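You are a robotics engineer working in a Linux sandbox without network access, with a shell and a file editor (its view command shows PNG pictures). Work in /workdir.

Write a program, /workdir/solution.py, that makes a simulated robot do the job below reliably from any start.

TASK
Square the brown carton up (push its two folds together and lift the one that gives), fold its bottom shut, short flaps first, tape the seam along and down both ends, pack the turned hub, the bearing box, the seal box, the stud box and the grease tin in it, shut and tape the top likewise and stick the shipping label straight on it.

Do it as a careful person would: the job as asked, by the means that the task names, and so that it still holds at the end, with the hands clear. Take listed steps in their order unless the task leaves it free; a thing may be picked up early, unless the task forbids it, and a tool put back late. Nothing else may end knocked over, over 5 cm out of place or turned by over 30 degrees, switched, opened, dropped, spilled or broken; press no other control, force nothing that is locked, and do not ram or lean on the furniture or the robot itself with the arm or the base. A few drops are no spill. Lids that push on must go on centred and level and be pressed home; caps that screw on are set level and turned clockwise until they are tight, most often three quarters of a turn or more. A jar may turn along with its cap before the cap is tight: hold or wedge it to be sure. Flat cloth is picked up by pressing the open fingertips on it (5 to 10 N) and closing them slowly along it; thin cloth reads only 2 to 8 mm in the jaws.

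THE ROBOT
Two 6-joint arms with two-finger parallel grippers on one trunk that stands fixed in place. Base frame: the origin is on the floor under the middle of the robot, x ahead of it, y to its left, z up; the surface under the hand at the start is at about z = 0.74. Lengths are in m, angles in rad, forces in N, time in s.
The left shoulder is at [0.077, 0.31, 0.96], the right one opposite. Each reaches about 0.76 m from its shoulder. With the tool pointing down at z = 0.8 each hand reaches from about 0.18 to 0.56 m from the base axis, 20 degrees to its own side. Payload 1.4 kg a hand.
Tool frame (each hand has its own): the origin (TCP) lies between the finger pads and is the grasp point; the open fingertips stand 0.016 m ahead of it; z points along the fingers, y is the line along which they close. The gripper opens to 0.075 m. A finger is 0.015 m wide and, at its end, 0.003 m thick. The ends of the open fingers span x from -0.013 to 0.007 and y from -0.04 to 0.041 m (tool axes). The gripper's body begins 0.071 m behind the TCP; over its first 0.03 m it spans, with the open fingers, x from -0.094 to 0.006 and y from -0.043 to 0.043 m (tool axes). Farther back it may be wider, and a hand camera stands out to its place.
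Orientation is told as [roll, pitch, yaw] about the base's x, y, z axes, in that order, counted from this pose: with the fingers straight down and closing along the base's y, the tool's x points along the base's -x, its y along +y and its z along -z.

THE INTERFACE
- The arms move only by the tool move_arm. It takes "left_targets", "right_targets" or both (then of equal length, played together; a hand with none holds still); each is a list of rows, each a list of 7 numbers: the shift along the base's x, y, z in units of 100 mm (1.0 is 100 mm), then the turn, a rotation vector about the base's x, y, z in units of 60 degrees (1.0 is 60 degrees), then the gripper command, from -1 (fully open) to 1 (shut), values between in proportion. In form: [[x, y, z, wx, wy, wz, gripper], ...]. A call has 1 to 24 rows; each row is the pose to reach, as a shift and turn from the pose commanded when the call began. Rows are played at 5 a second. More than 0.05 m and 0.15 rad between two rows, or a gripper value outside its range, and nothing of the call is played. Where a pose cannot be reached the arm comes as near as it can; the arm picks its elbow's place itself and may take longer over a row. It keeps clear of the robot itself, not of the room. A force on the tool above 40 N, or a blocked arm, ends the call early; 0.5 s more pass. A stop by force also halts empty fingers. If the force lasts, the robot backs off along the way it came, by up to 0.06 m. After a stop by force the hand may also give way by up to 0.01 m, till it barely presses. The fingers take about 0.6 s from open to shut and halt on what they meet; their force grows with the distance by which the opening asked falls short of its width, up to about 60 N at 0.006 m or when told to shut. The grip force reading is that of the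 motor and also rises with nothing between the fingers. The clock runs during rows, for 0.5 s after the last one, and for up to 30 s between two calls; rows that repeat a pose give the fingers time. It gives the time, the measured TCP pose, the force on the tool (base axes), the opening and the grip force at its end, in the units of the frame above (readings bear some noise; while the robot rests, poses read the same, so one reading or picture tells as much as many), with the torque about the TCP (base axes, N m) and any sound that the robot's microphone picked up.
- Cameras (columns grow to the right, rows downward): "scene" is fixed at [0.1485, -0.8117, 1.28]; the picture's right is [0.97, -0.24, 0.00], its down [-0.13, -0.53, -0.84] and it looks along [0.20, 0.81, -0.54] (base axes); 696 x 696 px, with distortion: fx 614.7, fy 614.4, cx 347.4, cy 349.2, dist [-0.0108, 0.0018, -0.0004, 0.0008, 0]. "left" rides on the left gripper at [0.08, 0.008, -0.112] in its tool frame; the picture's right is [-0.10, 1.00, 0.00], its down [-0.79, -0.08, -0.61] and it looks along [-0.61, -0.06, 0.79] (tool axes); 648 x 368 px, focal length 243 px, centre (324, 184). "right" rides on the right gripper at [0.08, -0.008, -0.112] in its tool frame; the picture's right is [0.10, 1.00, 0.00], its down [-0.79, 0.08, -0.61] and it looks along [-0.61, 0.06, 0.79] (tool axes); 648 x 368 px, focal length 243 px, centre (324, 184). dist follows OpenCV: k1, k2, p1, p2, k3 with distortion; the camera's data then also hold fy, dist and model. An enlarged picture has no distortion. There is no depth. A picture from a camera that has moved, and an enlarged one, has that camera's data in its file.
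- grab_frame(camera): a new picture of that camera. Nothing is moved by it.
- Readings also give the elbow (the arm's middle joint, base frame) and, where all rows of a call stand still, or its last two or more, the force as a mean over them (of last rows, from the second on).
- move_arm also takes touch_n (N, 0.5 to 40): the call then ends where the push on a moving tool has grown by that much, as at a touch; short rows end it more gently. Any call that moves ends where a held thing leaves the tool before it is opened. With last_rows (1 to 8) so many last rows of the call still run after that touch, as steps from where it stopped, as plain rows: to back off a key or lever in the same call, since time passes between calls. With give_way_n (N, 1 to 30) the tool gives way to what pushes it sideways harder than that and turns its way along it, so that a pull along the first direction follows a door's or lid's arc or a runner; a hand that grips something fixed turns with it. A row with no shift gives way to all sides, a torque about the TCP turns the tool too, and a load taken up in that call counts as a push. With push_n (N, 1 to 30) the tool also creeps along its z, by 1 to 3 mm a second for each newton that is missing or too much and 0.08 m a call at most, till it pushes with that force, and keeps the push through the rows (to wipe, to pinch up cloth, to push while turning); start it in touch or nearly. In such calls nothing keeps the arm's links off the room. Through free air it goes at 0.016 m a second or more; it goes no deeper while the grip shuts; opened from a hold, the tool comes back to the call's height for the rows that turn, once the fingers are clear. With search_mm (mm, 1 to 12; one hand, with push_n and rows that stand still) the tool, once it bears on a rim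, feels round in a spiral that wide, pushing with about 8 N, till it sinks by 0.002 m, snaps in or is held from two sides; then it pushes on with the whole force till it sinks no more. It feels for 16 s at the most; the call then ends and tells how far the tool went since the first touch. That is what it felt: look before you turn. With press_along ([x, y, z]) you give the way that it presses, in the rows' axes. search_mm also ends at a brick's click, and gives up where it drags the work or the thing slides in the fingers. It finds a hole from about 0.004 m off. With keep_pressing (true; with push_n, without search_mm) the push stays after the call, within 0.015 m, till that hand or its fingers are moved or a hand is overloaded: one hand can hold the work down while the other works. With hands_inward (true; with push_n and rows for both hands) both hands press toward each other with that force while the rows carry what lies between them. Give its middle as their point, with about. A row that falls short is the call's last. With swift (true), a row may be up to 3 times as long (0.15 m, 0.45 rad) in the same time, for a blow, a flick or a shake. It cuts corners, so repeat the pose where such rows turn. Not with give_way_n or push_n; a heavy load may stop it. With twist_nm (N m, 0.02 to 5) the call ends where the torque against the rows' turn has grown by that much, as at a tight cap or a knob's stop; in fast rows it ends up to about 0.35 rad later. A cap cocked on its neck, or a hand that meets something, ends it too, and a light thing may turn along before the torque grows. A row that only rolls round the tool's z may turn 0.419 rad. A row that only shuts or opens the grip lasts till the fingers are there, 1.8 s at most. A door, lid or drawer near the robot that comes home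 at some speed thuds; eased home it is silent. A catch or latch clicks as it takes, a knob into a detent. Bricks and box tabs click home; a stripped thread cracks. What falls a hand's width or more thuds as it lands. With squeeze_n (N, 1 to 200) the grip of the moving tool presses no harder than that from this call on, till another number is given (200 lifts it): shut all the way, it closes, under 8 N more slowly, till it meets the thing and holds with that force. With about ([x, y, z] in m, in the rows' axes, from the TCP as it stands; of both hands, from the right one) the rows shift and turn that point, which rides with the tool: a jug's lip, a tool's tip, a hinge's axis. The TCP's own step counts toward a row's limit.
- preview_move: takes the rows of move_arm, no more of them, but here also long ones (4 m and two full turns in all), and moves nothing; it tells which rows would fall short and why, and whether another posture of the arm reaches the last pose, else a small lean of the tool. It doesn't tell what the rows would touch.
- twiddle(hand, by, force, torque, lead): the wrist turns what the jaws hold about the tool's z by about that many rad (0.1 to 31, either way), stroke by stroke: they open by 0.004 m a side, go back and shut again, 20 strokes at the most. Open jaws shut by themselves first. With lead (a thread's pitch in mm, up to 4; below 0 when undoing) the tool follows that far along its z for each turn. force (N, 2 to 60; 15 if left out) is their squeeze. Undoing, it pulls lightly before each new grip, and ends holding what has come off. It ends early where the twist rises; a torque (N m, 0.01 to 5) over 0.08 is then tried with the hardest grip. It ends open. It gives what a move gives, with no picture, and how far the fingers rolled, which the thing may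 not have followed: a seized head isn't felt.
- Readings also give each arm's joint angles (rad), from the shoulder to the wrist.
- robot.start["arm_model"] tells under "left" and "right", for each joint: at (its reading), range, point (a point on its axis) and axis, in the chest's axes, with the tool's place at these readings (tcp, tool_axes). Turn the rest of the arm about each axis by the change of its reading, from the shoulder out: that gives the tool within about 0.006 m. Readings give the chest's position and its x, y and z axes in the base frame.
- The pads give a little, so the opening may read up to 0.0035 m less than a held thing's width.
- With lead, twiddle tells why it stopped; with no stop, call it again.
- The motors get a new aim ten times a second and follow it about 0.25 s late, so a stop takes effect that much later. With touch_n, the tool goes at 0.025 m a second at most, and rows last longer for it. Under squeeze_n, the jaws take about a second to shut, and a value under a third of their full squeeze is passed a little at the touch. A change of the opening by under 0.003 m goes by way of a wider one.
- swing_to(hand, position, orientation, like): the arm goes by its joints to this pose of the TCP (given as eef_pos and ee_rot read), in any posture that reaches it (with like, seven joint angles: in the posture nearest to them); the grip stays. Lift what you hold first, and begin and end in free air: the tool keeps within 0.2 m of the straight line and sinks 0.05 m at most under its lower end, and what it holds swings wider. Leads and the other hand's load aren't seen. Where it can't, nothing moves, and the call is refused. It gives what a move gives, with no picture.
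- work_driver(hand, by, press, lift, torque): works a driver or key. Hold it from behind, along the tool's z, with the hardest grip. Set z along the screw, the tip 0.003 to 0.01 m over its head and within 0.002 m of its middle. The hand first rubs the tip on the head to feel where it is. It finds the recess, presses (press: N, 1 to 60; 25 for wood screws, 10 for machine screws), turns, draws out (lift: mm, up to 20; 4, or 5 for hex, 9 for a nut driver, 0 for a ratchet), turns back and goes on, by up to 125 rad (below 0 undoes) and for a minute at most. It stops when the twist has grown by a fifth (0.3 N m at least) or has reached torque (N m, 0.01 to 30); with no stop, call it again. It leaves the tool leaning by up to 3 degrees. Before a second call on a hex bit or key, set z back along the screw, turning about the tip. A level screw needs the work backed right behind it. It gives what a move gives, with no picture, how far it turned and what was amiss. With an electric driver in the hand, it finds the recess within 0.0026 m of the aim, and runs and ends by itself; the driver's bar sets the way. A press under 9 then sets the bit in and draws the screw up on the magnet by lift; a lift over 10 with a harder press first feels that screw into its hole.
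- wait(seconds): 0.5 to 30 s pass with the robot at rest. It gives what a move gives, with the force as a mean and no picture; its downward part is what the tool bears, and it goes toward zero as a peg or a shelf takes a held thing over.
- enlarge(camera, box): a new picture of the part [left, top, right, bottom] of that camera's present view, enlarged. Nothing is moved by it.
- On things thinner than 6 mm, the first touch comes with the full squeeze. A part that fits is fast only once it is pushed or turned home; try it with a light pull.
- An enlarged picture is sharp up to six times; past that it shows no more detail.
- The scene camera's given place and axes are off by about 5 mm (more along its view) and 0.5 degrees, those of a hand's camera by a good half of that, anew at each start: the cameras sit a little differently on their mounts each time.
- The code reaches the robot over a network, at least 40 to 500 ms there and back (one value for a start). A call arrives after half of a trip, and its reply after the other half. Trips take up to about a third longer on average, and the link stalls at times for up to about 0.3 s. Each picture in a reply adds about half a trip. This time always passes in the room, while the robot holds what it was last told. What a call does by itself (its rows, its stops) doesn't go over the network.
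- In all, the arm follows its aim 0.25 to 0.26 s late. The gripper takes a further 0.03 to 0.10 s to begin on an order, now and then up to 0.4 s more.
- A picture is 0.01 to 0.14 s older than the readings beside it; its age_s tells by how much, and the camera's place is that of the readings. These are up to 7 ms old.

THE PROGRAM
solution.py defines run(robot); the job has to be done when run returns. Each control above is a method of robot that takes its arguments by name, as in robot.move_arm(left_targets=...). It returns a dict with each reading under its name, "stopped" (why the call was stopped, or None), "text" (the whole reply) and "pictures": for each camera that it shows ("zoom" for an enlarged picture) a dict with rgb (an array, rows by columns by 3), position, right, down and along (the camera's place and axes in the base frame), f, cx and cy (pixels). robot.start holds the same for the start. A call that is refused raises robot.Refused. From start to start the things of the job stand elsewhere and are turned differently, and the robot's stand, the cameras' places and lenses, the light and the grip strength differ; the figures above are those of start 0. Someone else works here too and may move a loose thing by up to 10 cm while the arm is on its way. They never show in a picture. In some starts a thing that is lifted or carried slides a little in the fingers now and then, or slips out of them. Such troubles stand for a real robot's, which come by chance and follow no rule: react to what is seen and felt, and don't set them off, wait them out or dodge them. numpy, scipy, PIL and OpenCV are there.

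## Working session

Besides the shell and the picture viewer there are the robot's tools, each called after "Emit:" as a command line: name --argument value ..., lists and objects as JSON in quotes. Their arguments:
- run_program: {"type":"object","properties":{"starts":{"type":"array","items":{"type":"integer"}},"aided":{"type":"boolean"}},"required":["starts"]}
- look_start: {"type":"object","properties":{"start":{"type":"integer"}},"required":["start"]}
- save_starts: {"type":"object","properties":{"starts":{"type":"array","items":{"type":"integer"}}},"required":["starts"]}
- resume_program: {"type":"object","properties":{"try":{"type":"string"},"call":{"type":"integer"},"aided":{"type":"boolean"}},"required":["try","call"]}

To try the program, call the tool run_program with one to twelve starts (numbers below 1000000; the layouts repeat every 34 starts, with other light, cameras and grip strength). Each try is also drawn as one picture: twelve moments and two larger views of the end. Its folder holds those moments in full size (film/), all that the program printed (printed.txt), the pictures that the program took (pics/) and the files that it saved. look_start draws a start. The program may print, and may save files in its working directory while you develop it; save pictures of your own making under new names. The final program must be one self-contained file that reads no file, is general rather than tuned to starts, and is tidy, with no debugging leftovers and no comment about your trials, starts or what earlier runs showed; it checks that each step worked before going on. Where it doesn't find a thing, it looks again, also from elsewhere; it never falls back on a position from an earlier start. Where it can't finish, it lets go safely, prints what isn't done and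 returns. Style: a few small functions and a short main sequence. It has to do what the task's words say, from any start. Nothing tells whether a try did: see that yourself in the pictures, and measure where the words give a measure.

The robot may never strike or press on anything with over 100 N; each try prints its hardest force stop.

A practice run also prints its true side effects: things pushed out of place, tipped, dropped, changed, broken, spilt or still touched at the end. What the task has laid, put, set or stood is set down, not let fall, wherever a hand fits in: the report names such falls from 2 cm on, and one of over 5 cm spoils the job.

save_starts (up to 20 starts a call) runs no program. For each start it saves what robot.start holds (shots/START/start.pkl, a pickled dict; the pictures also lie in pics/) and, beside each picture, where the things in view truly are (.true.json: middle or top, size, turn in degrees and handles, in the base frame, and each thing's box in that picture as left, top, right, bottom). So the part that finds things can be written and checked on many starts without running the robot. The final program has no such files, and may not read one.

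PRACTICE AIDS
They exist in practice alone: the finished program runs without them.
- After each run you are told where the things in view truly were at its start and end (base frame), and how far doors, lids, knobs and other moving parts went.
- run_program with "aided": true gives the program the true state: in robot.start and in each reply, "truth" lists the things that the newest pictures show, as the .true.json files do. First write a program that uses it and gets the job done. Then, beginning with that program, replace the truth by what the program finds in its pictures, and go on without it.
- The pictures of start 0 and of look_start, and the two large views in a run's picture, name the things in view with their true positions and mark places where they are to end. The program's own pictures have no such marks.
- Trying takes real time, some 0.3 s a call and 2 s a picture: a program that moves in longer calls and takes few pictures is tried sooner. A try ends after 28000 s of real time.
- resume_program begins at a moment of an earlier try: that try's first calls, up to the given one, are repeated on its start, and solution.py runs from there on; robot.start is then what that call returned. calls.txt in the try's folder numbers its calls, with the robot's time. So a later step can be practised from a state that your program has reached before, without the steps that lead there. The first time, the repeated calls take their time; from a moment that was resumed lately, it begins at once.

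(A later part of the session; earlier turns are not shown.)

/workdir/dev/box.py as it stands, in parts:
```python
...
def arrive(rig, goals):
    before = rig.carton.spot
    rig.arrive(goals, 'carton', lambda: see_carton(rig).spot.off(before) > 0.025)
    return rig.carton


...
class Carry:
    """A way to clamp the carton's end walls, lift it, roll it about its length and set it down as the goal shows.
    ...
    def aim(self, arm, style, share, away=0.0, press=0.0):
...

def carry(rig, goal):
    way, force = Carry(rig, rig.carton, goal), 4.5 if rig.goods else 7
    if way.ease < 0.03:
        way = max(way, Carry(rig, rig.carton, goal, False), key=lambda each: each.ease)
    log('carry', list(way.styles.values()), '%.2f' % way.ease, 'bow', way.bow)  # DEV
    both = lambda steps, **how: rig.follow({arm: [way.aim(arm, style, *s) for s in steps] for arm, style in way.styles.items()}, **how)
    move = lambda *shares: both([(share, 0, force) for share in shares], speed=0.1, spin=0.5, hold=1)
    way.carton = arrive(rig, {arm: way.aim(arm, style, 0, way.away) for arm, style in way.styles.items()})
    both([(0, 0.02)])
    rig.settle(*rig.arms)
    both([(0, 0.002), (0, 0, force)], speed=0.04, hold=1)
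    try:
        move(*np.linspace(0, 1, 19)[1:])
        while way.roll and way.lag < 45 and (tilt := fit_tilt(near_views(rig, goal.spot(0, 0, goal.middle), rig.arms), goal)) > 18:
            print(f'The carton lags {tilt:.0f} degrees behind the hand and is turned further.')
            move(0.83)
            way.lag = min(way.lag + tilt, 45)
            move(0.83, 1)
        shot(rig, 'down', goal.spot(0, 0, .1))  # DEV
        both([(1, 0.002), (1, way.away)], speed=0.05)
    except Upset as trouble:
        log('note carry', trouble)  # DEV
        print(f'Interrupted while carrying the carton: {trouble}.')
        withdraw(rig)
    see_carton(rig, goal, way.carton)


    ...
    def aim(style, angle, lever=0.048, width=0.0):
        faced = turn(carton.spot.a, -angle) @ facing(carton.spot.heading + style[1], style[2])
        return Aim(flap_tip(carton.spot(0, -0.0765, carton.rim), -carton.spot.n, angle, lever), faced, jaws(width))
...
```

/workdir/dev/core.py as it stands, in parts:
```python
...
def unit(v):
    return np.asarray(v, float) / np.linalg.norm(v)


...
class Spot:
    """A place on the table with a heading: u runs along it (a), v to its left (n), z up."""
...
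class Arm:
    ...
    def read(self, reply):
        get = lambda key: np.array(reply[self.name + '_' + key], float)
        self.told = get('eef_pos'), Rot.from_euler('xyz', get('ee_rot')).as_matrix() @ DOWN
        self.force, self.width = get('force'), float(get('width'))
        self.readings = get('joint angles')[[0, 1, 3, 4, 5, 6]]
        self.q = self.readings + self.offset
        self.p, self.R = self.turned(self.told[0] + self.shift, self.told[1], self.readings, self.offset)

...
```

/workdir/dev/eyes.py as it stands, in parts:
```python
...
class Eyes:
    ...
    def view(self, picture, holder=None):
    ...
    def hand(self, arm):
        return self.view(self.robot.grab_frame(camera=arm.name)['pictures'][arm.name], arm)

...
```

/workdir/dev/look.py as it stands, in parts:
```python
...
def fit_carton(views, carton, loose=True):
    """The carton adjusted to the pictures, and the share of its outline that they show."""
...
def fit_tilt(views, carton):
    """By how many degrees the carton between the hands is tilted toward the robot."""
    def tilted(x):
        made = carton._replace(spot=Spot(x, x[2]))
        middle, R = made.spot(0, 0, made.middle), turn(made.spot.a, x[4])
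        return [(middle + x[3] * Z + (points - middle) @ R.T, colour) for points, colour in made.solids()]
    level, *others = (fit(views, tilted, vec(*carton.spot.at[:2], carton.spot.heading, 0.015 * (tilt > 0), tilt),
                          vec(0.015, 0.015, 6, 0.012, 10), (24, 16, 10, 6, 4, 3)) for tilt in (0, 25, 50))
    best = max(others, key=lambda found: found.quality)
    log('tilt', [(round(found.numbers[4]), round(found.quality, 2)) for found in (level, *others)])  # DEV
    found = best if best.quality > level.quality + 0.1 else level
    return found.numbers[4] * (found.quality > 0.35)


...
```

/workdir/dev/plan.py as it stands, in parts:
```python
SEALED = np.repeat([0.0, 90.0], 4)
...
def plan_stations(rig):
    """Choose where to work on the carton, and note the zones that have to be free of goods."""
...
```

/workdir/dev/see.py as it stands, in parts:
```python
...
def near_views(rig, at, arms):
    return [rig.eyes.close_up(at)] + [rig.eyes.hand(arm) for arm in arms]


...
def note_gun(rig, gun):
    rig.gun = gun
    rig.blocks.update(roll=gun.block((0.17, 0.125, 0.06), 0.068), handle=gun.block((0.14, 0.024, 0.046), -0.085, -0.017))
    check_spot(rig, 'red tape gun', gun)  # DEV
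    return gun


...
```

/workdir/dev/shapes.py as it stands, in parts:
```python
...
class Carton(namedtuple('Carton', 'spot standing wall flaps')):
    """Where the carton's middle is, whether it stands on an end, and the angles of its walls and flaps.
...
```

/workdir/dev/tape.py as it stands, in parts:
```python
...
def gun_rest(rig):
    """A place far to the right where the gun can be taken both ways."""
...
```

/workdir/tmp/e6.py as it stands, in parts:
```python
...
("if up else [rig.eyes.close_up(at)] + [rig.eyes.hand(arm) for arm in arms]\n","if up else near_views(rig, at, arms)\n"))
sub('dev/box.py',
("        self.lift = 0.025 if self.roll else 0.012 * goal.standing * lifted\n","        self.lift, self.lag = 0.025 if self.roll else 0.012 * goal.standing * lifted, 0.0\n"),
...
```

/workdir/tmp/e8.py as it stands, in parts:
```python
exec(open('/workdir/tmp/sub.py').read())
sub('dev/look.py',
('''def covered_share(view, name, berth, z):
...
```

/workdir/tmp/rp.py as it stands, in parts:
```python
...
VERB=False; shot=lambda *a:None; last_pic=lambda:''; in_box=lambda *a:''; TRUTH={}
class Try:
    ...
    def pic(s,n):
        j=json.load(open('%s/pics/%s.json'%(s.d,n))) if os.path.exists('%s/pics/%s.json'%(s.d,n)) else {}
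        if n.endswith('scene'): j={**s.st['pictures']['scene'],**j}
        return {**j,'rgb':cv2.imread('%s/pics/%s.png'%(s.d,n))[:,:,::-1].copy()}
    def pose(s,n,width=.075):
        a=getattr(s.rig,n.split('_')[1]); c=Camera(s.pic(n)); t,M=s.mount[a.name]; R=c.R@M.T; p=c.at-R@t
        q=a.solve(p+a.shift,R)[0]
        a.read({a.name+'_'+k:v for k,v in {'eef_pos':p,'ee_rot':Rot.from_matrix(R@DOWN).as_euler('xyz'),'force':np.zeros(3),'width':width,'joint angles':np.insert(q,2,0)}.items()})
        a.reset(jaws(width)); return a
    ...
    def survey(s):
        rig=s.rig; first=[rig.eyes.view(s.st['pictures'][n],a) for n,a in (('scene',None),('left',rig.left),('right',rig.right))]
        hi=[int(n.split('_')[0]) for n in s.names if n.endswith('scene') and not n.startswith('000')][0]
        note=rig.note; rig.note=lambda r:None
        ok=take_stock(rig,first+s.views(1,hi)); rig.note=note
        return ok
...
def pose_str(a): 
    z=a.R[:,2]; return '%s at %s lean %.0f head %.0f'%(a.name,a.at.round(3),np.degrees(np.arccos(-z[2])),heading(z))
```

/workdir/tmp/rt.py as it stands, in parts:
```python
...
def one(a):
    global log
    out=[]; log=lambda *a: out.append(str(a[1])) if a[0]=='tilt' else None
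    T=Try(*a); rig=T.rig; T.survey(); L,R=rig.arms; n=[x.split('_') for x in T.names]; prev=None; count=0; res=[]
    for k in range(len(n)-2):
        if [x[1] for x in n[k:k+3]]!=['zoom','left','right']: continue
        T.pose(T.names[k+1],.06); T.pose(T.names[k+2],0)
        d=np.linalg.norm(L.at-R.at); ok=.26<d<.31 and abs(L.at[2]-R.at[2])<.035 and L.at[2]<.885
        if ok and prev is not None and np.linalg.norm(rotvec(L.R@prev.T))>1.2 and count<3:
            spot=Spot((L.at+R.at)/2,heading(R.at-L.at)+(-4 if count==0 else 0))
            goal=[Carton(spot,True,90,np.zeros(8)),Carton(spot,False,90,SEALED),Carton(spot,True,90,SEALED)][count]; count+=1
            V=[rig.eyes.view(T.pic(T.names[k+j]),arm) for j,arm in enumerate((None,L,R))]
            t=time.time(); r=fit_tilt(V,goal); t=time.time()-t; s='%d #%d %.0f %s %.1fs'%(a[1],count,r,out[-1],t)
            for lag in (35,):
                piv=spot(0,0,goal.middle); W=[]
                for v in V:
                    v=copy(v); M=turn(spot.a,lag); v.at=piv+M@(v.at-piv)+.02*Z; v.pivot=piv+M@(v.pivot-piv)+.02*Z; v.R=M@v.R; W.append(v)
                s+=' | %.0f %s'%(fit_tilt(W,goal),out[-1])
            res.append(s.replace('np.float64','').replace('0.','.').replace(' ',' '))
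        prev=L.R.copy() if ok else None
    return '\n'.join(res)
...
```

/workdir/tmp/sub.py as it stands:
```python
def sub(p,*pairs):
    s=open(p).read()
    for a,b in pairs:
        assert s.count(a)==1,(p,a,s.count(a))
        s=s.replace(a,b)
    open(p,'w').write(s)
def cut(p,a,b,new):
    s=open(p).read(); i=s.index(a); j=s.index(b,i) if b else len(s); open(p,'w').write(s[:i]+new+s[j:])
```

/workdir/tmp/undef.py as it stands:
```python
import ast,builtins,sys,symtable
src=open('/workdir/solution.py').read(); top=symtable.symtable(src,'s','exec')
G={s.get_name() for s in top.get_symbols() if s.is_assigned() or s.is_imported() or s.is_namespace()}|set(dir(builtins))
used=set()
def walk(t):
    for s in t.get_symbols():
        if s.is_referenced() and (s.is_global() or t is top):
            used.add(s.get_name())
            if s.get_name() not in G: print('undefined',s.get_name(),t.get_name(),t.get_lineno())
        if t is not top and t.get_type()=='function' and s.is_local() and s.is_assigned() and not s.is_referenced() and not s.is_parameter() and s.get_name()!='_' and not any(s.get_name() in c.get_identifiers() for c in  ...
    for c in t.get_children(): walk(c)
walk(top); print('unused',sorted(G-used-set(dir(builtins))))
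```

View /workdir/tmp/m.png

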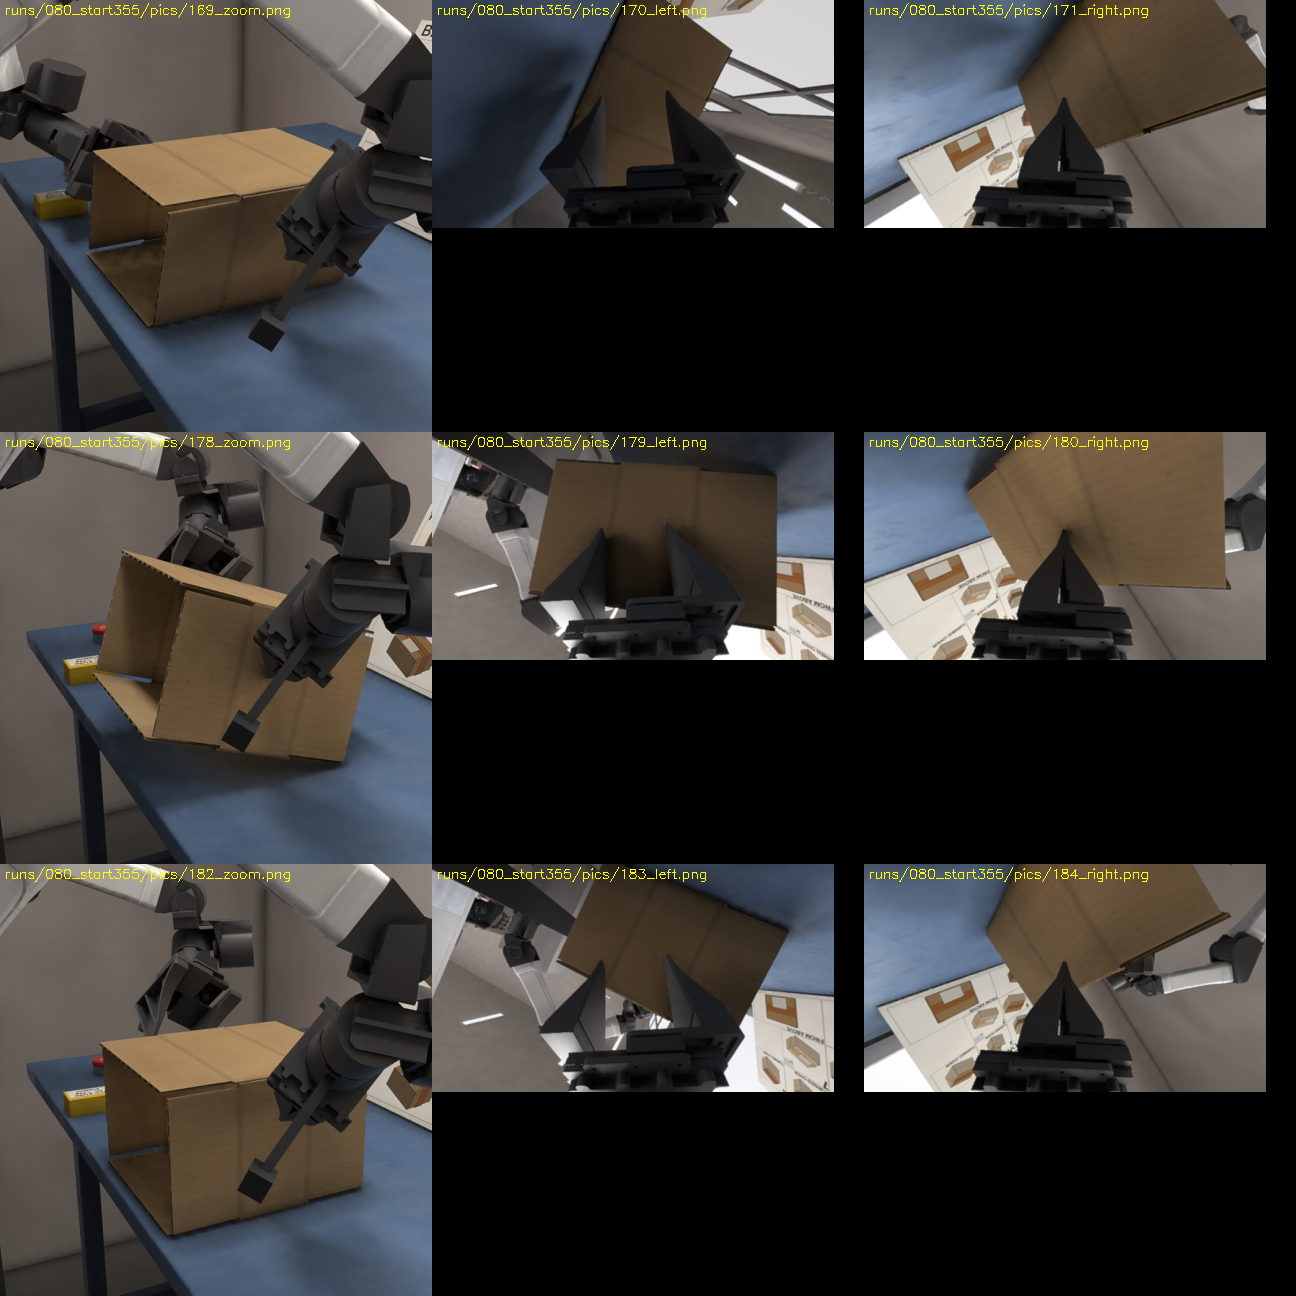

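```bash
cd /workdir; cat > tmp/e9.py <<'EOF'
exec(open('/workdir/tmp/sub.py').read())
sub('dev/look.py',
("0.015 * (tilt > 0), tilt)","0.015 * (0 < tilt < 60), tilt)"),
("for tilt in (0, 25, 50))","for tilt in (0, 25, 45, 68))"))
sub('dev/box.py',
('''def carry(rig, goal):
    way, force = Carry(rig, rig.carton, goal), 4.5 if rig.goods else 7
''','''def carry(rig, goal):
    """A carton that lags behind the turning hand would topple: it is turned further once, or else laid back."""
    way, force, end = Carry(rig, rig.carton, goal), 4.5 if rig.goods else 7, 1
'''),
('''    way.carton = arrive(rig, {arm: way.aim(arm, style, 0, way.away)''','''    lag = lambda: fit_tilt(near_views(rig, goal.spot(0, 0, goal.middle), rig.arms), goal)
    way.carton = arrive(rig, {arm: way.aim(arm, style, 0, way.away)'''),
('''        while way.roll and way.lag < 45 and (tilt := fit_tilt(near_views(rig, goal.spot(0, 0, goal.middle), rig.arms), goal)) > 18:
            print(f'The carton lags {tilt:.0f} degrees behind the hand and is turned further.')
            move(0.83)
            way.lag = min(way.lag + tilt, 45)
            move(0.83, 1)
''','''        while end and way.roll and (tilt := lag()) > 18:
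            print(f'The carton lags {tilt:.0f} degrees behind the turning hand.')
            move(0.83)
            way.lag, end = way.lag + tilt, int(tilt < 48 and not way.lag)
            move(0.83 if end else 0.17, end)
'''),
("        both([(1, 0.002), (1, way.away)], speed=0.05)\n","        both([(end, 0.002), (end, way.away)], speed=0.05)\n"))
EOF
python3 tmp/e9.py; sed -i "s/log('tilt', \[(round(found.numbers\[4\]), round(found.quality, 2))/log('tilt', [(round(found.numbers[4]), round(float(found.quality), 2))/" dev/look.py
cat > tmp/r355.py <<'EOF'
exec(open('/workdir/tmp/rp.py').read())
T=Try('080',355); rig=T.rig; T.survey(); rig.gun_rest=gun_rest(rig); note_gun(rig,rig.gun_rest); plan_stations(rig); L,R=rig.arms; VERB=True
goal=Carton(rig.folding,True,90,np.zeros(8))
for k in (169,178,189,199):
    T.pose('%d_left'%(k+1),.06); T.pose('%d_right'%(k+2),0); V=[rig.eyes.view(T.pic('%d_%s'%(k+j,n)),a) for j,(n,a) in enumerate((('zoom',None),('left',L),('right',R)))]
    print(k,pose_str(L),'y.a %.1f'%np.degrees(L.R[:,1]@unit((R.at-L.at)*(1,1,0))),pose_str(R))
    if k in (178,199): print(fit_tilt(V,goal))
    else: c,q=fit_carton(V,Carton(Spot((L.at+R.at)/2,-90),False,88,np.zeros(8))); print(c.spot.at,c.spot.heading,c.wall,q)
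EOF
sed -i 's/for lag in (35,):/for lag in ():/' tmp/rt.py; OMP_NUM_THREADS=1 python3 tmp/r355.py; time OMP_NUM_THREADS=1 python3 tmp/rt.py 353 354 356 358 359 360 362 363 340 341 345 347
```

```text
table [ 0.314 -0.91 ] [0.778 0.41 ]
plan 0.46,-0.17,-90 | 0.44,-0.19,-95 | 0.45,-0.20,-42 |
169 left at [ 0.472 -0.044  0.801] lean 74 head -58 y.a -0.4 right at [ 0.475 -0.334  0.827] lean 60 head 73
[ 0.472 -0.19   0.74 ] -89.23171287821619 74.62064802284699 0.8332929
178 left at [ 0.442 -0.082  0.859] lean 59 head -113 y.a 4.6 right at [ 0.449 -0.294  0.866] lean 60 head 73
tilt [(-3, 0.1), (26, 0.05), (50, 0.07), (73, 0.4)]
72.61112747494303
189 left at [ 0.453 -0.056  0.809] lean 78 head -68 y.a 0.3 right at [ 0.458 -0.338  0.826] lean 50 head 86
[ 0.455 -0.194  0.74 ] -88.7982851412152 91.8963588104859 0.80798614
199 left at [ 0.451 -0.084  0.865] lean 68 head -107 y.a 1.0 right at [ 0.444 -0.297  0.866] lean 50 head 87
tilt [(0, 0.74), (17, 0.13), (43, 0.06), (60, 0.12)]
0.2632171604705539
353 #1 0 [(0, .71), (19, .13), (39, .11), (65, .06)] .7s
353 #2 -0 [(0, .69), (1, .65), (34, .2), (69, .16)] .8s
353 #3 90 [(0, .29), (11, .21), (47, .11), (90, .69)] .8s
354 #1 -0 [(0, .8), (3, .36), (50, .05), (60, .12)] .8s
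354 #2 -1 [(-1, .71), (8, .29), (48, .14), (70, .18)] .7s
354 #3 89 [(0, .24), (23, .04), (46, .14), (89, .67)] .7s
356 #1 0 [(0, .78), (0, .76), (45, .06), (61, .07)] .7s
356 #2 -0 [(0, .64), (0, .62), (43, .11), (76, .13)] .7s
356 #3 89 [(0, .29), (12, .13), (51, .11), (89, .54)] .7s
358 #1 -0 [(-9, .12), (29, .07), (40, .06), (69, .05)] .7s
358 #2 -2 [(-2, .37), (-2, .44), (50, .08), (75, .09)] .8s
358 #3 90 [(1, .18), (14, .22), (50, .16), (90, .68)] .7s
359 #1 0 [(0, .58), (0, .6), (40, .1), (64, .04)] .8s
359 #2 -0 [(0, .63), (1, .6), (33, .15), (73, .17)] .8s
359 #3 89 [(3, .14), (14, .14), (48, .1), (89, .54)] .9s
360 #1 -0 [(-9, .13), (28, .07), (46, .05), (59, .05)] .6s
360 #2 0 [(0, .11), (1, .23), (50, .1), (91, .23)] .7s
360 #3 90 [(-1, .28), (12, .14), (49, .1), (90, .66)] .7s
362 #1 -0 [(0, .08), (29, .07), (34, .09), (70, .06)] .6s
362 #2 0 [(1, .12), (18, .09), (51, .15), (91, .2)] .7s
362 #3 -1 [(-1, .61), (5, .44), (50, .13), (91, .56)] .8s
363 #1 0 [(0, .72), (14, .09), (41, .09), (62, .15)] .7s
363 #2 -0 [(0, .74), (0, .72), (51, .12), (70, .19)] .7s
363 #3 89 [(-1, .2), (1, .47), (50, .1), (89, .73)] .7s
340 #1 -1 [(-1, .84), (0, .8), (44, .04), (60, .08)] .7s
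340 #2 -1 [(-1, .76), (-1, .76), (51, .14), (68, .18)] .7s
340 #3 89 [(-1, .28), (19, .15), (40, .13), (89, .66)] .8s
341 #1 1 [(1, .69), (2, .63), (43, .09), (62, .07)] .7s
341 #2 0 [(0, .76), (0, .76), (37, .21), (72, .16)] .7s
341 #3 90 [(0, .24), (0, .48), (49, .13), (90, .71)] .7s
345 #1 0 [(0, .16), (0, .26), (45, .08), (68, .11)] .7s
345 #2 -3 [(-3, .39), (2, .38), (52, .13), (89, .18)] .7s
345 #3 -1 [(-1, .59), (18, .08), (48, .11), (89, .64)] .8s
347 #1 -0 [(0, .81), (12, .09), (42, .07), (62, .05)] .7s
347 #2 -1 [(-1, .66), (0, .62), (45, .1), (73, .18)] .6s
347 #3 90 [(-1, .21), (21, .11), (48, .18), (90, .74)] .6s
real	1m18.540s
user	2m26.276s
sys	0m1.068s
```

```bash
cd /workdir && ls dev old tmp | head -120 && cat fin.sh && diff <(cat old/final_0935.py) solution.py && echo same && cat tmp/e9.py && cat tmp/rt.py
```

```text
dev:
box.py
core.py
dbg.py
dev_run.py
e.py
e1.py
e2.py
e3.py
e_cal.py
e_jam.py
e_long.py
e_prev.py
e_short.py
e_sq.py
e_survey.py
exp1.py
eyes.py
final_run.py
goods.py
ik.py
label.py
look.py
main.py
plan.py
rig.py
see.py
shapes.py
st.py
tape.py
truth.py
util.py

old:
dev_0020
dev_0110
dev_0200
dev_0500
dev_0545
dev_0650
dev_0702
dev_0703
dev_0818
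dev_1720
dev_1845
dev_1935
dev_2020
dev_2140
dev_2240
final_0703.py
final_0818.py
final_0935.py
solution_0110.py

tmp:
a.png
a.txt
a0.txt
a1.txt
b.png
b.txt
b1.py
body.py
build.py
c1.py
c2.py
cal1.pkl
cal1.py
cal2.py
cal3.py
cal4.py
col.py
e.py
e1.py
e2.py
e3.py
e4.py
e5.py
e6.py
e63.py
e64.py
e65.py
e66.py
e67.py
e7.py
e8.py
e9.py
ed1.py
ed2.py
ed3.py
ed4.py
edit1.py
ends.py
f1.py
f10.py
f11.py
f12.py
f13.py
f14.py
f15.py
f16.py
f17.py
f18.py
f19.py
f2.py
f20.py
f21.py
f22.py
f23.py
f24.py
f25.py
f26.py
f27.py
f28.py
f3.py
f30.py
f31.py
f32.py
f33.py
f34.py
#!/bin/bash
# final build
cd /workdir; python3 tmp/build.py && python3 -m py_compile solution.py; python3 tmp/undef.py | grep -v "unused local"; wc solution.py; date
same
exec(open('/workdir/tmp/sub.py').read())
sub('dev/look.py',
("0.015 * (tilt > 0), tilt)","0.015 * (0 < tilt < 60), tilt)"),
("for tilt in (0, 25, 50))","for tilt in (0, 25, 45, 68))"))
sub('dev/box.py',
('''def carry(rig, goal):
    way, force = Carry(rig, rig.carton, goal), 4.5 if rig.goods else 7
''','''def carry(rig, goal):
    """A carton that lags behind the turning hand would topple: it is turned further once, or else laid back."""
    way, force, end = Carry(rig, rig.carton, goal), 4.5 if rig.goods else 7, 1
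'''),
('''    way.carton = arrive(rig, {arm: way.aim(arm, style, 0, way.away)''','''    lag = lambda: fit_tilt(near_views(rig, goal.spot(0, 0, goal.middle), rig.arms), goal)
    way.carton = arrive(rig, {arm: way.aim(arm, style, 0, way.away)'''),
('''        while way.roll and way.lag < 45 and (tilt := fit_tilt(near_views(rig, goal.spot(0, 0, goal.middle), rig.arms), goal)) > 18:
            print(f'The carton lags {tilt:.0f} degrees behind the hand and is turned further.')
            move(0.83)
            way.lag = min(way.lag + tilt, 45)
            move(0.83, 1)
''','''        while end and way.roll and (tilt := lag()) > 18:
            print(f'The carton lags {tilt:.0f} degrees behind the turning hand.')
            move(0.83)
            way.lag, end = way.lag + tilt, int(tilt < 48 and not way.lag)
            move(0.83 if end else 0.17, end)
'''),
("        both([(1, 0.002), (1, way.away)], speed=0.05)\n","        both([(end, 0.002), (end, way.away)], speed=0.05)\n"))
exec(open('/workdir/tmp/rp.py').read())
import multiprocessing as mp
def one(a):
    global log
    out=[]; log=lambda *a: out.append(str(a[1])) if a[0]=='tilt' else None
    T=Try(*a); rig=T.rig; T.survey(); L,R=rig.arms; n=[x.split('_') for x in T.names]; prev=None; count=0; res=[]
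    for k in range(len(n)-2):
        if [x[1] for x in n[k:k+3]]!=['zoom','left','right']: continue
        T.pose(T.names[k+1],.06); T.pose(T.names[k+2],0)
        d=np.linalg.norm(L.at-R.at); ok=.26<d<.31 and abs(L.at[2]-R.at[2])<.035 and L.at[2]<.885
        if ok and prev is not None and np.linalg.norm(rotvec(L.R@prev.T))>1.2 and count<3:
            spot=Spot((L.at+R.at)/2,heading(R.at-L.at)+(-4 if count==0 else 0))
            goal=[Carton(spot,True,90,np.zeros(8)),Carton(spot,False,90,SEALED),Carton(spot,True,90,SEALED)][count]; count+=1
            V=[rig.eyes.view(T.pic(T.names[k+j]),arm) for j,arm in enumerate((None,L,R))]
            t=time.time(); r=fit_tilt(V,goal); t=time.time()-t; s='%d #%d %.0f %s %.1fs'%(a[1],count,r,out[-1],t)
            for lag in ():
                piv=spot(0,0,goal.middle); W=[]
                for v in V:
                    v=copy(v); M=turn(spot.a,lag); v.at=piv+M@(v.at-piv)+.02*Z; v.pivot=piv+M@(v.pivot-piv)+.02*Z; v.R=M@v.R; W.append(v)
                s+=' | %.0f %s'%(fit_tilt(W,goal),out[-1])
            res.append(s.replace('np.float64','').replace('0.','.').replace(' ',' '))
        prev=L.R.copy() if ok else None
    return '\n'.join(res)
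if __name__=='__main__':
    ids=[('077' if int(s)>351 else '075',int(s)) for s in sys.argv[1:]]
    with mp.Pool(2) as p:
        for r in p.imap(one,ids): print(r,flush=True)
```

```bash
cd /workdir && grep -n "fit_tilt" -r dev && grep -n "def carry" -A75 dev/box.py
```

```text
dev/box.py:238:    lag = lambda: fit_tilt(near_views(rig, goal.spot(0, 0, goal.middle), rig.arms), goal)
dev/look.py:148:def fit_tilt(views, carton):
230:def carry(rig, goal):
231-    """A carton that lags behind the turning hand would topple: it is turned further once, or else laid back."""
232-    way, force, end = Carry(rig, rig.carton, goal), 4.5 if rig.goods else 7, 1
233-    if way.ease < 0.03:
234-        way = max(way, Carry(rig, rig.carton, goal, False), key=lambda each: each.ease)
235-    log('carry', list(way.styles.values()), '%.2f' % way.ease, 'bow', way.bow)  # DEV
236-    both = lambda steps, **how: rig.follow({arm: [way.aim(arm, style, *s) for s in steps] for arm, style in way.styles.items()}, **how)
237-    move = lambda *shares: both([(share, 0, force) for share in shares], speed=0.1, spin=0.5, hold=1)
238-    lag = lambda: fit_tilt(near_views(rig, goal.spot(0, 0, goal.middle), rig.arms), goal)
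239-    way.carton = arrive(rig, {arm: way.aim(arm, style, 0, way.away) for arm, style in way.styles.items()})
240-    both([(0, 0.02)])
241-    rig.settle(*rig.arms)
242-    both([(0, 0.002), (0, 0, force)], speed=0.04, hold=1)
243-    try:
244-        move(*np.linspace(0, 1, 19)[1:])
245-        while end and way.roll and (tilt := lag()) > 18:
246-            print(f'The carton lags {tilt:.0f} degrees behind the turning hand.')
247-            move(0.83)
248-            way.lag, end = way.lag + tilt, int(tilt < 48 and not way.lag)
249-            move(0.83 if end else 0.17, end)
250-        shot(rig, 'down', goal.spot(0, 0, .1))  # DEV
251-        both([(end, 0.002), (end, way.away)], speed=0.05)
252-    except Upset as trouble:
253-        log('note carry', trouble)  # DEV
254-        print(f'Interrupted while carrying the carton: {trouble}.')
255-        withdraw(rig)
256-    see_carton(rig, goal, way.carton)
257-
258-
259-def bring(rig, station, within=0.03):
260-    """Have the standing carton at a station, its walls square; they may spring back a little."""
261-    def step():
262-        carry(rig, rig.carton._replace(spot=station, wall=90))
263-        slack[:] = 0.03, 12
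264-    slack = [within, 7]
265-    until(rig, 'move the carton', lambda: rig.carton.spot.off(station) < slack[0] and abs(rig.carton.wall - 90) < slack[1], step, 4)
266-
267-
268-def roll_over(rig, station):
269-    """Give the carton a quarter turn about its length, so that the side toward the robot comes up."""
270-    def step():
271-        goal = rig.carton.rolled(station)
272-        there, ease = rig.carton._replace(spot=station), Carry(rig, rig.carton, goal).ease
273-        cramped = rig.carton.spot.off(station) > 0.03 and ease < 0.05 and Carry(rig, rig.carton, there).ease > ease
274-        carry(rig, there if cramped else goal)
275-    was = rig.carton.standing
276-    until(rig, 'turn the carton over', lambda: rig.carton.standing != was, step, 4)
277-
278-
279-def flap_tip(hinge, out, angle, lever):
280-    """A point on a flap that is folded inward by an angle."""
281-    sine, cosine = sincos(angle)
282-    return hinge + lever * (cosine * Z - sine * out)
283-
284-
285-def flap_aim(carton, arm, style, angle, effort=0.85, lever=0.06):
286-    """The aim for a fingertip on a short flap at an angle; it pushes inward, or outward if the effort is negative."""
287-    out, (sine, cosine) = carton.spot.a * (-1 if arm.name == 'left' else 1), sincos(angle)
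288-    hinge = carton.spot(0, 0.008, carton.rim) + 0.107 * out
289-    way, lean = heading(-out) + style[0], np.interp(angle, (0, 135), (style[1], 30)) if effort >= 0 else style[1] - 18
290-    force = effort * (angle * effort >= 0) * min(2.5 + 0.058 * abs(angle), 7)
291-    return Aim(flap_tip(hinge, out, angle, lever), facing(way, lean, style[2]), SHUT, -force * (cosine * out + sine * Z))
292-
293-
294-def flap_styles(rig, carton, poses):
295-    """For each arm, how it can take these poses at its flap and how easily; both lean alike where they can."""
296-    near = rig.others(['carton']) + [carton.spot.block((LONG - 0.01, WIDE - 0.01, carton.rim - 0.05))]
297-    styles, leans = {}, [55, 45, 35]
298-    for arm, offs in ((rig.right, (0, -10, -20, -30, -40)), (rig.left, (0, 10, 20))):
299-        styles[arm] = rig.easiest(arm, [(off, lean, roll) for off in offs for lean in leans for roll in (0, -20, 20)],
300-                                  lambda style: [flap_aim(carton, arm, style, *pose) for pose in poses], near, 0.06)
301-        leans.sort(key=lambda lean: abs(lean - styles[arm][0][1]))
302-    return styles
303-
304-
305-def work_flaps(rig, start, ready, bend, dwell, leave, outcomes):
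```

```bash
cd /workdir && sed -n 60,185p dev/look.py && sed -n 170,230p dev/box.py && cat dev/main.py
```

```text
        found = max((fit(views, lambda x: tipped(solids, Spot(x, x[2]), x[3:]), vec(*start.at[:2], start.heading + by, *tilt),
                         vec(0.02, 0.02, 20, *[15] * len(tilt)), (10, 6, 4, 3, 3)) for by in turns for tilt in tilts), key=lambda found: found.quality)
        log('find', found.numbers, 'score %.2f q %.2f' % (score, found.quality))  # DEV
        if score > 0.33 and found.quality > least:
            return Spot(found.numbers, found.numbers[2])
        places = clear_of(places, [start.block((0.03, 0.03, 0.03))])
    return None


def find_good(views, name, places, leaning=False):
    height = GOODS[name][2]
    rim = ring(0.015, height) if name in ROUND else np.vstack([ring(0.026, height), ring(0.024, 0.006)])
    probes = [(rim, PAINT[name]), (ring(0.014, height), 'thing')]
    plain = PAINT[name] == 'grey'
    if plain:
        probes = 2 * probes + [(pair, 'table') for pair in ring(0.04, height).reshape(4, 2, 3)]
    turns = [0] if name in ROUND else range(0, 180 if name == 'stud box' else 90, 30)
    return find(views, probes, lambda spot: good_solids(name, spot), places, [0], turns, 0.42 if plain else 0.3,
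                ((20, 0), (0, 20), (-20, 0), (0, -20)) if leaning else ((),))


def find_gun(views, places, headings):
    probes = inside(lying_gun(ORIGIN))[1::2] + [(ring(0.046, 0.054) + (0.037, 0.0085, 0), 'brown')]
    return find(views, probes, lying_gun, places, headings)


def find_label(views, places, headings):
    paper = np.array([ORIGIN(u, v, LABEL_HEIGHT) for u in (-0.04, 0.0, 0.04) for v in (-0.024, 0.024)])
    beside = np.array([ORIGIN(u, v, 0.07) for u, v in ((0, -0.043), (0, 0.043), (0.04, -0.043), (0.04, 0.043), (0.065, 0))])
    return find(views, [(paper, 'white'), (beside, 'dark')], label_solids, places, headings)


def free_table(views, flat, things):
    """The least and greatest x and y of the table in front of the leaflet."""
    xs, ys = np.arange(0.15, 0.85, 0.004), np.arange(-0.95, 0.65, 0.01)
    places = np.array([[(x, y, TABLE) for y in ys] for x in xs])
    bare = np.all([(np.abs((places - at) @ R)[..., :2] > half[:2] + 0.01).any(axis=2) for at, R, half in things], axis=0)
    blue, near = coloured(views, places, 'table'), bare & (np.abs(ys - flat.at[1] - 0.05) < 0.35)
    rows = (blue * near).sum(axis=1) / near.sum(axis=1)
    edge = xs[np.argmax(rows[3:] - rows[:-3]) + 2]
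    white = ((coloured(views, places, 'white') > 0.5) & near).sum(axis=1)
    sides = ys[blue[(xs > edge) & (xs < edge + 0.3)].mean(axis=0) > 0.3]
    return vec(edge, sides.min()), vec(min(xs[(white > 15) & (xs > edge + 0.25)], default=0.85), sides.max())


def within(places, low, high):
    return places[((places[:, :2] > low) & (places[:, :2] < high)).all(axis=1)]


def find_flat(views):
    """The flat carton, and what its outline tells of the cameras' errors."""
    flat = flat_carton(ORIGIN)._replace(spot=ORIGIN)
    spot, _ = search(views, [(np.vstack([points for points, _ in inside(flat.solids())])[::2], 'brown')],
                     table_places(0.025), range(-135, -44, 15))
    for _ in range(3):
        found = fit(views, lambda x: flat._replace(spot=Spot(x, x[2])).solids(), vec(*spot.at[:2], spot.heading),
                    vec(0.03, 0.03, 15), (36, 26, 18, 12, 8, 5, 3, 3), CAMERA_DOUBT)
        start, spot = spot, Spot(found.numbers, found.numbers[2])
        if spot.off(start) < 0.02:
            break
    return flat._replace(spot=spot), found


def fit_carton(views, carton, loose=True):
    """The carton adjusted to the pictures, and the share of its outline that they show."""
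    if min(carton.flaps[LONGS]) > 40:
        carton, loose = carton.bent(SHORTS, 90), loose * np.array([True, False, True, False])
    made = lambda x: carton._replace(spot=Spot(x, x[2]), wall=max(x[3], 0.5), flaps=np.r_[x[4:], carton.flaps[4:]])
    found = fit(views, lambda x: made(x).solids(), vec(*carton.spot.at[:2], carton.spot.heading, carton.wall, *carton.flaps[:4]),
                vec(0.02, 0.02, 10, 10, *np.where(loose * carton.standing, [20] * 4, 1.5)), (24, 16, 10, 6, 4, 3))
    return made(found.numbers), found.quality


def find_carton(views, guesses, loose):
    """The guess that fits best; if none does, the carton is sought farther afield. None if it is not seen."""
    carton, quality = max((fit_carton(views, guess, loose) for guess in guesses), key=lambda found: found[1])
    log('carton q %.2f' % quality)  # DEV
    if quality < 0.6:
        points = np.vstack([points for points, _ in inside(carton._replace(spot=ORIGIN).solids())])[::2]
        spot = search(views, [(points, 'brown')], around(guesses[0].spot, 0.13, 0.015),
                      guesses[0].spot.heading + np.arange(-30, 31, 10))[0]
        carton, quality = max([(carton, quality)] + [fit_carton(views, guess._replace(spot=spot), loose) for guess in guesses]
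                              + [fit_carton(views, guess) for guess in guesses[0].variants()],
                              key=lambda found: found[1])
        log('carton sought q %.2f' % quality)  # DEV
    return carton if quality > 0.45 else None


def fit_tilt(views, carton):
    """By how many degrees the carton between the hands is tilted toward the robot."""
    def tilted(x):
        made = carton._replace(spot=Spot(x, x[2]))
        middle, R = made.spot(0, 0, made.middle), turn(made.spot.a, x[4])
        return [(middle + x[3] * Z + (points - middle) @ R.T, colour) for points, colour in made.solids()]
    level, *others = (fit(views, tilted, vec(*carton.spot.at[:2], carton.spot.heading, 0.015 * (0 < tilt < 60), tilt),
                          vec(0.015, 0.015, 6, 0.012, 10), (24, 16, 10, 6, 4, 3)) for tilt in (0, 25, 45, 68))
    best = max(others, key=lambda found: found.quality)
    log('tilt', [(round(found.numbers[4]), round(float(found.quality), 2)) for found in (level, *others)])  # DEV
    found = best if best.quality > level.quality + 0.1 else level
    return found.numbers[4] * (found.quality > 0.35)


def fit_label(views, guess, z, droop, doubt):
    """The spot of a loose label whose near end is at a height, and the share of its outline that the views show."""
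    def sheet(x):
        spot = Spot(x, x[2])
        R = spot.R @ turn(X, x[5]) @ turn(Y, x[4])
        return [(cuboid(Block(spot(-0.035, 0, x[3]) + 0.035 * R[:, 0], R, vec(0.05, 0.032, 0.0003))), 'white')]
    found = fit(views, sheet, vec(*guess.at[:2], guess.heading, z, droop, 0), vec(0.008, 0.008, 8, 0.003, doubt, doubt), (28, 18, 10, 6, 4, 3))
    return Spot(found.numbers, found.numbers[2]), found.quality


def aligned(view, solids):
    """The view from a camera that is set right by the outline of known solids."""
    view.doubt = 4 * view.doubt
    return view.moved(fit([view], lambda _: solids, vec(0), vec(1), (24, 16, 10, 6, 4, 3)).moves[0])


def covered_share(view, name, places, z):
    """How surely a good is seen on one of some places in the carton, where it hides the card or the box under it."""
    top = places[:, None] + ring(0.012, z + GOODS[name][2]) - ORIGIN.at
    return coloured([view], top, 'red' if name == 'grease tin' else 'unlike card').mean(axis=1).max()


def taped_share(views, points, normal, across):
    """The share of these points of the carton at which a strip is redder than the card to both sides of it."""
        if rig.carton.wall <= 5 and rig.carton.base.off(rig.opening) > slack[-1]:
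            slack.append(slack[-1] + 0.008)
            drag_flat(rig, rig.opening)
        else:
            swing_open(rig)
    slack = [0.02]
    until(rig, 'square the carton up', lambda: rig.carton.wall > 62, step, 9)


class Carry:
    """A way to clamp the carton's end walls, lift it, roll it about its length and set it down as the goal shows.

    The left hand's two fingertips turn the carton; the right hand's tip is the pivot. One that stays lying is only
    slid. An open tube is clamped askew, so that the pressure squares it."""

    def __init__(self, rig, carton, goal, lifted=True):
        self.carton, self.goal, self.roll = carton, goal, 90 * (carton.standing != goal.standing)
        self.lift, self.lag = 0.025 if self.roll else 0.012 * goal.standing * lifted, 0.0
        overhang = FLAP * sincos(np.clip(-min(carton.flaps[SHORTS]), 0, 90))[0]
        self.away = 0.035 + overhang * (overhang > 0.015)
        self.bow, self.ease = best_of((0, 0.02, 0.04, 0.06), lambda bow: (room(rig, [self.hull(share, bow)]) for share in (0.5, 0.35, 0.65)), 0.15)
        marks = [(0, self.away), (1, self.away)] + [(share, 0) for share in np.linspace(0, 1, 7)]
        middle = (carton.spot.heading + goal.spot.heading) / 2
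        spins = sorted(range(-105, 121, 15), key=lambda spin: abs(spin - self.roll))
        pivots = lambda way, side: [(way + side * off, lean, spin) for off in (0, 15, 30, 45, 60) for lean in (60, 50, 70) for spin in (0, -45, 45, -90, 90)]
        styles = ([(0, lean, spin) for spin in spins for lean in (65, 75, 55, 88)] if self.lift else pivots(middle, 1), pivots(middle + 180, -1))
        near = [rig.others(['carton']) + [Block(spot(0, 0, z), spot.R, vec(0.098, 0.14, 0.14))]
                + carton._replace(spot=spot).boards()[4::6] * int(overhang > 0.015)
                for spot, _, z in (self.place(share, self.bow) for share, _ in marks)]
        self.styles = {}
        for arm, choices in zip(rig.arms, styles):
            eases = lambda style: (rig.ease(arm, self.aim(arm, style, *mark), blocks) for mark, blocks in zip(marks, near))
            self.styles[arm], ease = best_of(choices, eases, 0.15)
            self.ease = min(self.ease, ease)

    def place(self, share, bow):
        """Spot, roll and height of the carton on a way that bows toward the robot, round what stands behind it."""
        done = np.clip(1.5 * share - 0.25, 0, 1)
        sine, cosine = sincos(self.roll * done)
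        height = self.carton.middle * cosine + self.goal.middle * sine + self.lift * min(1, 6 * share, 6 - 6 * share)
        spot = self.carton.spot.toward(self.goal.spot, done)
        return Spot(spot.at - bow * np.sin(np.pi * done) * X, spot.heading), self.roll * done, height

    def hull(self, share, bow):
        spot, turned, z = self.place(share, bow)
        hull, R = self.carton._replace(spot=spot).hull(), turn(spot.a, -turned)
        return Block(spot(0, 0, z) + R @ (hull.at - spot(0, 0, self.carton.middle)), R @ hull.R, hull.half)

    def aim(self, arm, style, share, away=0.0, press=0.0):
        spot, turned, z = self.place(share, self.bow)
        end = -1 if arm.name == 'left' else 1
        slant, across = sincos(self.carton.wall)[1], turn(spot.a, -turned - 90 * self.carton.standing) @ Z
        askew = (0.008 + 0.03 * slant) * (max(min(self.carton.flaps[SHORTS]), self.carton.flaps[4]) < 45)
        reach = LONG / 2 * spot.a + askew * (across + slant * (share == 0) * spot.a)
        aim = Aim(spot(end * away, 0, z) + end * reach, facing(*style), SHUT, -end * press * unit(reach))
        if end < 0 < self.lift:
            return aim._replace(R=turn(spot.a, style[2] - turned - self.lag) @ facing(spot.heading, style[1]), grip=jaws(0.06))
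        return aim


def carry(rig, goal):


def make_room(rig):
    """Put the tape gun and the goods out of the way of the work."""
    rig.gun_rest = gun_rest(rig)
    move_gun(rig, rig.gun_rest)
    plan_stations(rig)
    stow(rig)


def turn_upright(rig):
    for _ in range(2):
        roll_over(rig, rig.folding)


def put_gun_back(rig):
    park(rig, rig.left)
    move_gun(rig, rig.gun_home or rig.gun)


def let_go(rig):
    """Set down what the hands hold and take them away from the work."""
    with suppress(Stuck, rig.robot.Refused):
        withdraw(rig)
        if rig.grasp:
            lay_gun(rig, rig.gun_rest)
        for arm in rig.arms:
            if len(arm.held):
                set_down(rig, arm)
    with suppress(Stuck, rig.robot.Refused):
        park(rig, *rig.arms)


STEPS = (('find the things', survey),
         ('make room', make_room),
         ('square the carton up', square),
         ('stand it bottom up', lambda rig: roll_over(rig, rig.folding)),
         ('fold the short bottom flaps', fold_shorts),
         ('fold the long bottom flaps', fold_longs),
         ('tape the bottom', tape),
         ('turn the carton upright', turn_upright),
         ('pack the goods', pack),
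         ('fold the short top flaps', fold_shorts),
         ('fold the long top flaps', fold_longs),
         ('tape the top', tape),
         ('stick the label on', stick_label),
         ('put the tape gun back', put_gun_back))
```

```bash
cd /workdir && python3 - <<'E'
s=open('tmp/rt.py').read()
s=s.replace("and count<3:","and count<4:").replace("Carton(spot,True,90,SEALED)][count]; count+=1","None,Carton(spot,True,90,SEALED)][count]; count+=1\n            if goal is None:\n                prev=L.R.copy(); continue")
open('tmp/rt.py','w').write(s)
E
time OMP_NUM_THREADS=1 timeout 300 python3 tmp/rt.py 352 353 354 356 357 358 359 360 361 362 363 345 2>&1 | tail -50
```

```text
352 #1 -0 [(0, .52), (5, .26), (43, .04), (71, .06)] .8s
352 #2 -0 [(0, .65), (0, .65), (44, .05), (67, .13)] .8s
352 #4 0 [(0, .76), (0, .75), (49, .09), (66, .07)] .8s
353 #1 0 [(0, .71), (19, .13), (39, .11), (65, .06)] .8s
353 #2 -0 [(0, .69), (1, .65), (34, .2), (69, .16)] .7s
353 #4 0 [(0, .75), (1, .72), (23, .21), (61, .08)] .8s
354 #1 -0 [(0, .8), (3, .36), (50, .05), (60, .12)] .7s
354 #2 -1 [(-1, .71), (8, .29), (48, .14), (70, .18)] 1.0s
354 #4 1 [(1, .75), (1, .75), (43, .05), (68, .12)] .8s
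356 #1 0 [(0, .78), (0, .76), (45, .06), (61, .07)] .8s
356 #2 -0 [(0, .64), (0, .62), (43, .11), (76, .13)] .9s
356 #4 0 [(0, .68), (0, .7), (42, .05), (59, .11)] 1.2s
357 #1 0 [(0, .93), (1, .93), (50, .1), (63, .07)] .7s
357 #2 1 [(1, .75), (1, .78), (45, .15), (69, .16)] .7s
357 #4 0 [(0, .85), (0, .87), (53, .14), (69, .14)] .8s
358 #1 -0 [(-9, .12), (29, .07), (40, .06), (69, .05)] .7s
358 #2 -2 [(-2, .37), (-2, .44), (50, .08), (75, .09)] .8s
358 #4 89 [(-1, .17), (9, .19), (51, .12), (89, .58)] .7s
359 #1 0 [(0, .58), (0, .6), (40, .1), (64, .04)] .7s
359 #2 -0 [(0, .63), (1, .6), (33, .15), (73, .17)] .7s
359 #4 -0 [(0, .65), (0, .64), (37, .15), (55, .14)] .7s
360 #1 -0 [(-9, .13), (28, .07), (46, .05), (59, .05)] .6s
360 #2 0 [(0, .11), (1, .23), (50, .1), (91, .23)] .8s
360 #4 90 [(-1, .18), (17, .13), (53, .11), (90, .68)] .7s
361 #1 0 [(0, .09), (35, .09), (37, .15), (65, .05)] .7s
361 #2 -1 [(-1, .36), (6, .14), (53, .07), (60, .15)] .8s
361 #4 -1 [(-1, .53), (1, .6), (48, .1), (70, .1)] .8s
362 #1 -0 [(0, .08), (29, .07), (34, .09), (70, .06)] .6s
362 #2 0 [(1, .12), (18, .09), (51, .15), (91, .2)] .7s
362 #4 91 [(1, .25), (4, .18), (47, .15), (91, .63)] .8s
363 #1 0 [(0, .72), (14, .09), (41, .09), (62, .15)] .7s
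363 #2 -0 [(0, .74), (0, .72), (51, .12), (70, .19)] .7s
363 #4 0 [(0, .75), (11, .19), (42, .08), (86, .21)] .7s
345 #1 0 [(0, .16), (0, .26), (45, .08), (68, .11)] .8s
345 #2 -3 [(-3, .39), (2, .38), (52, .13), (89, .18)] .8s
345 #4 -0 [(0, .6), (5, .41), (53, .12), (89, .6)] .8s
real	1m20.827s
user	2m29.315s
sys	0m1.205s
```

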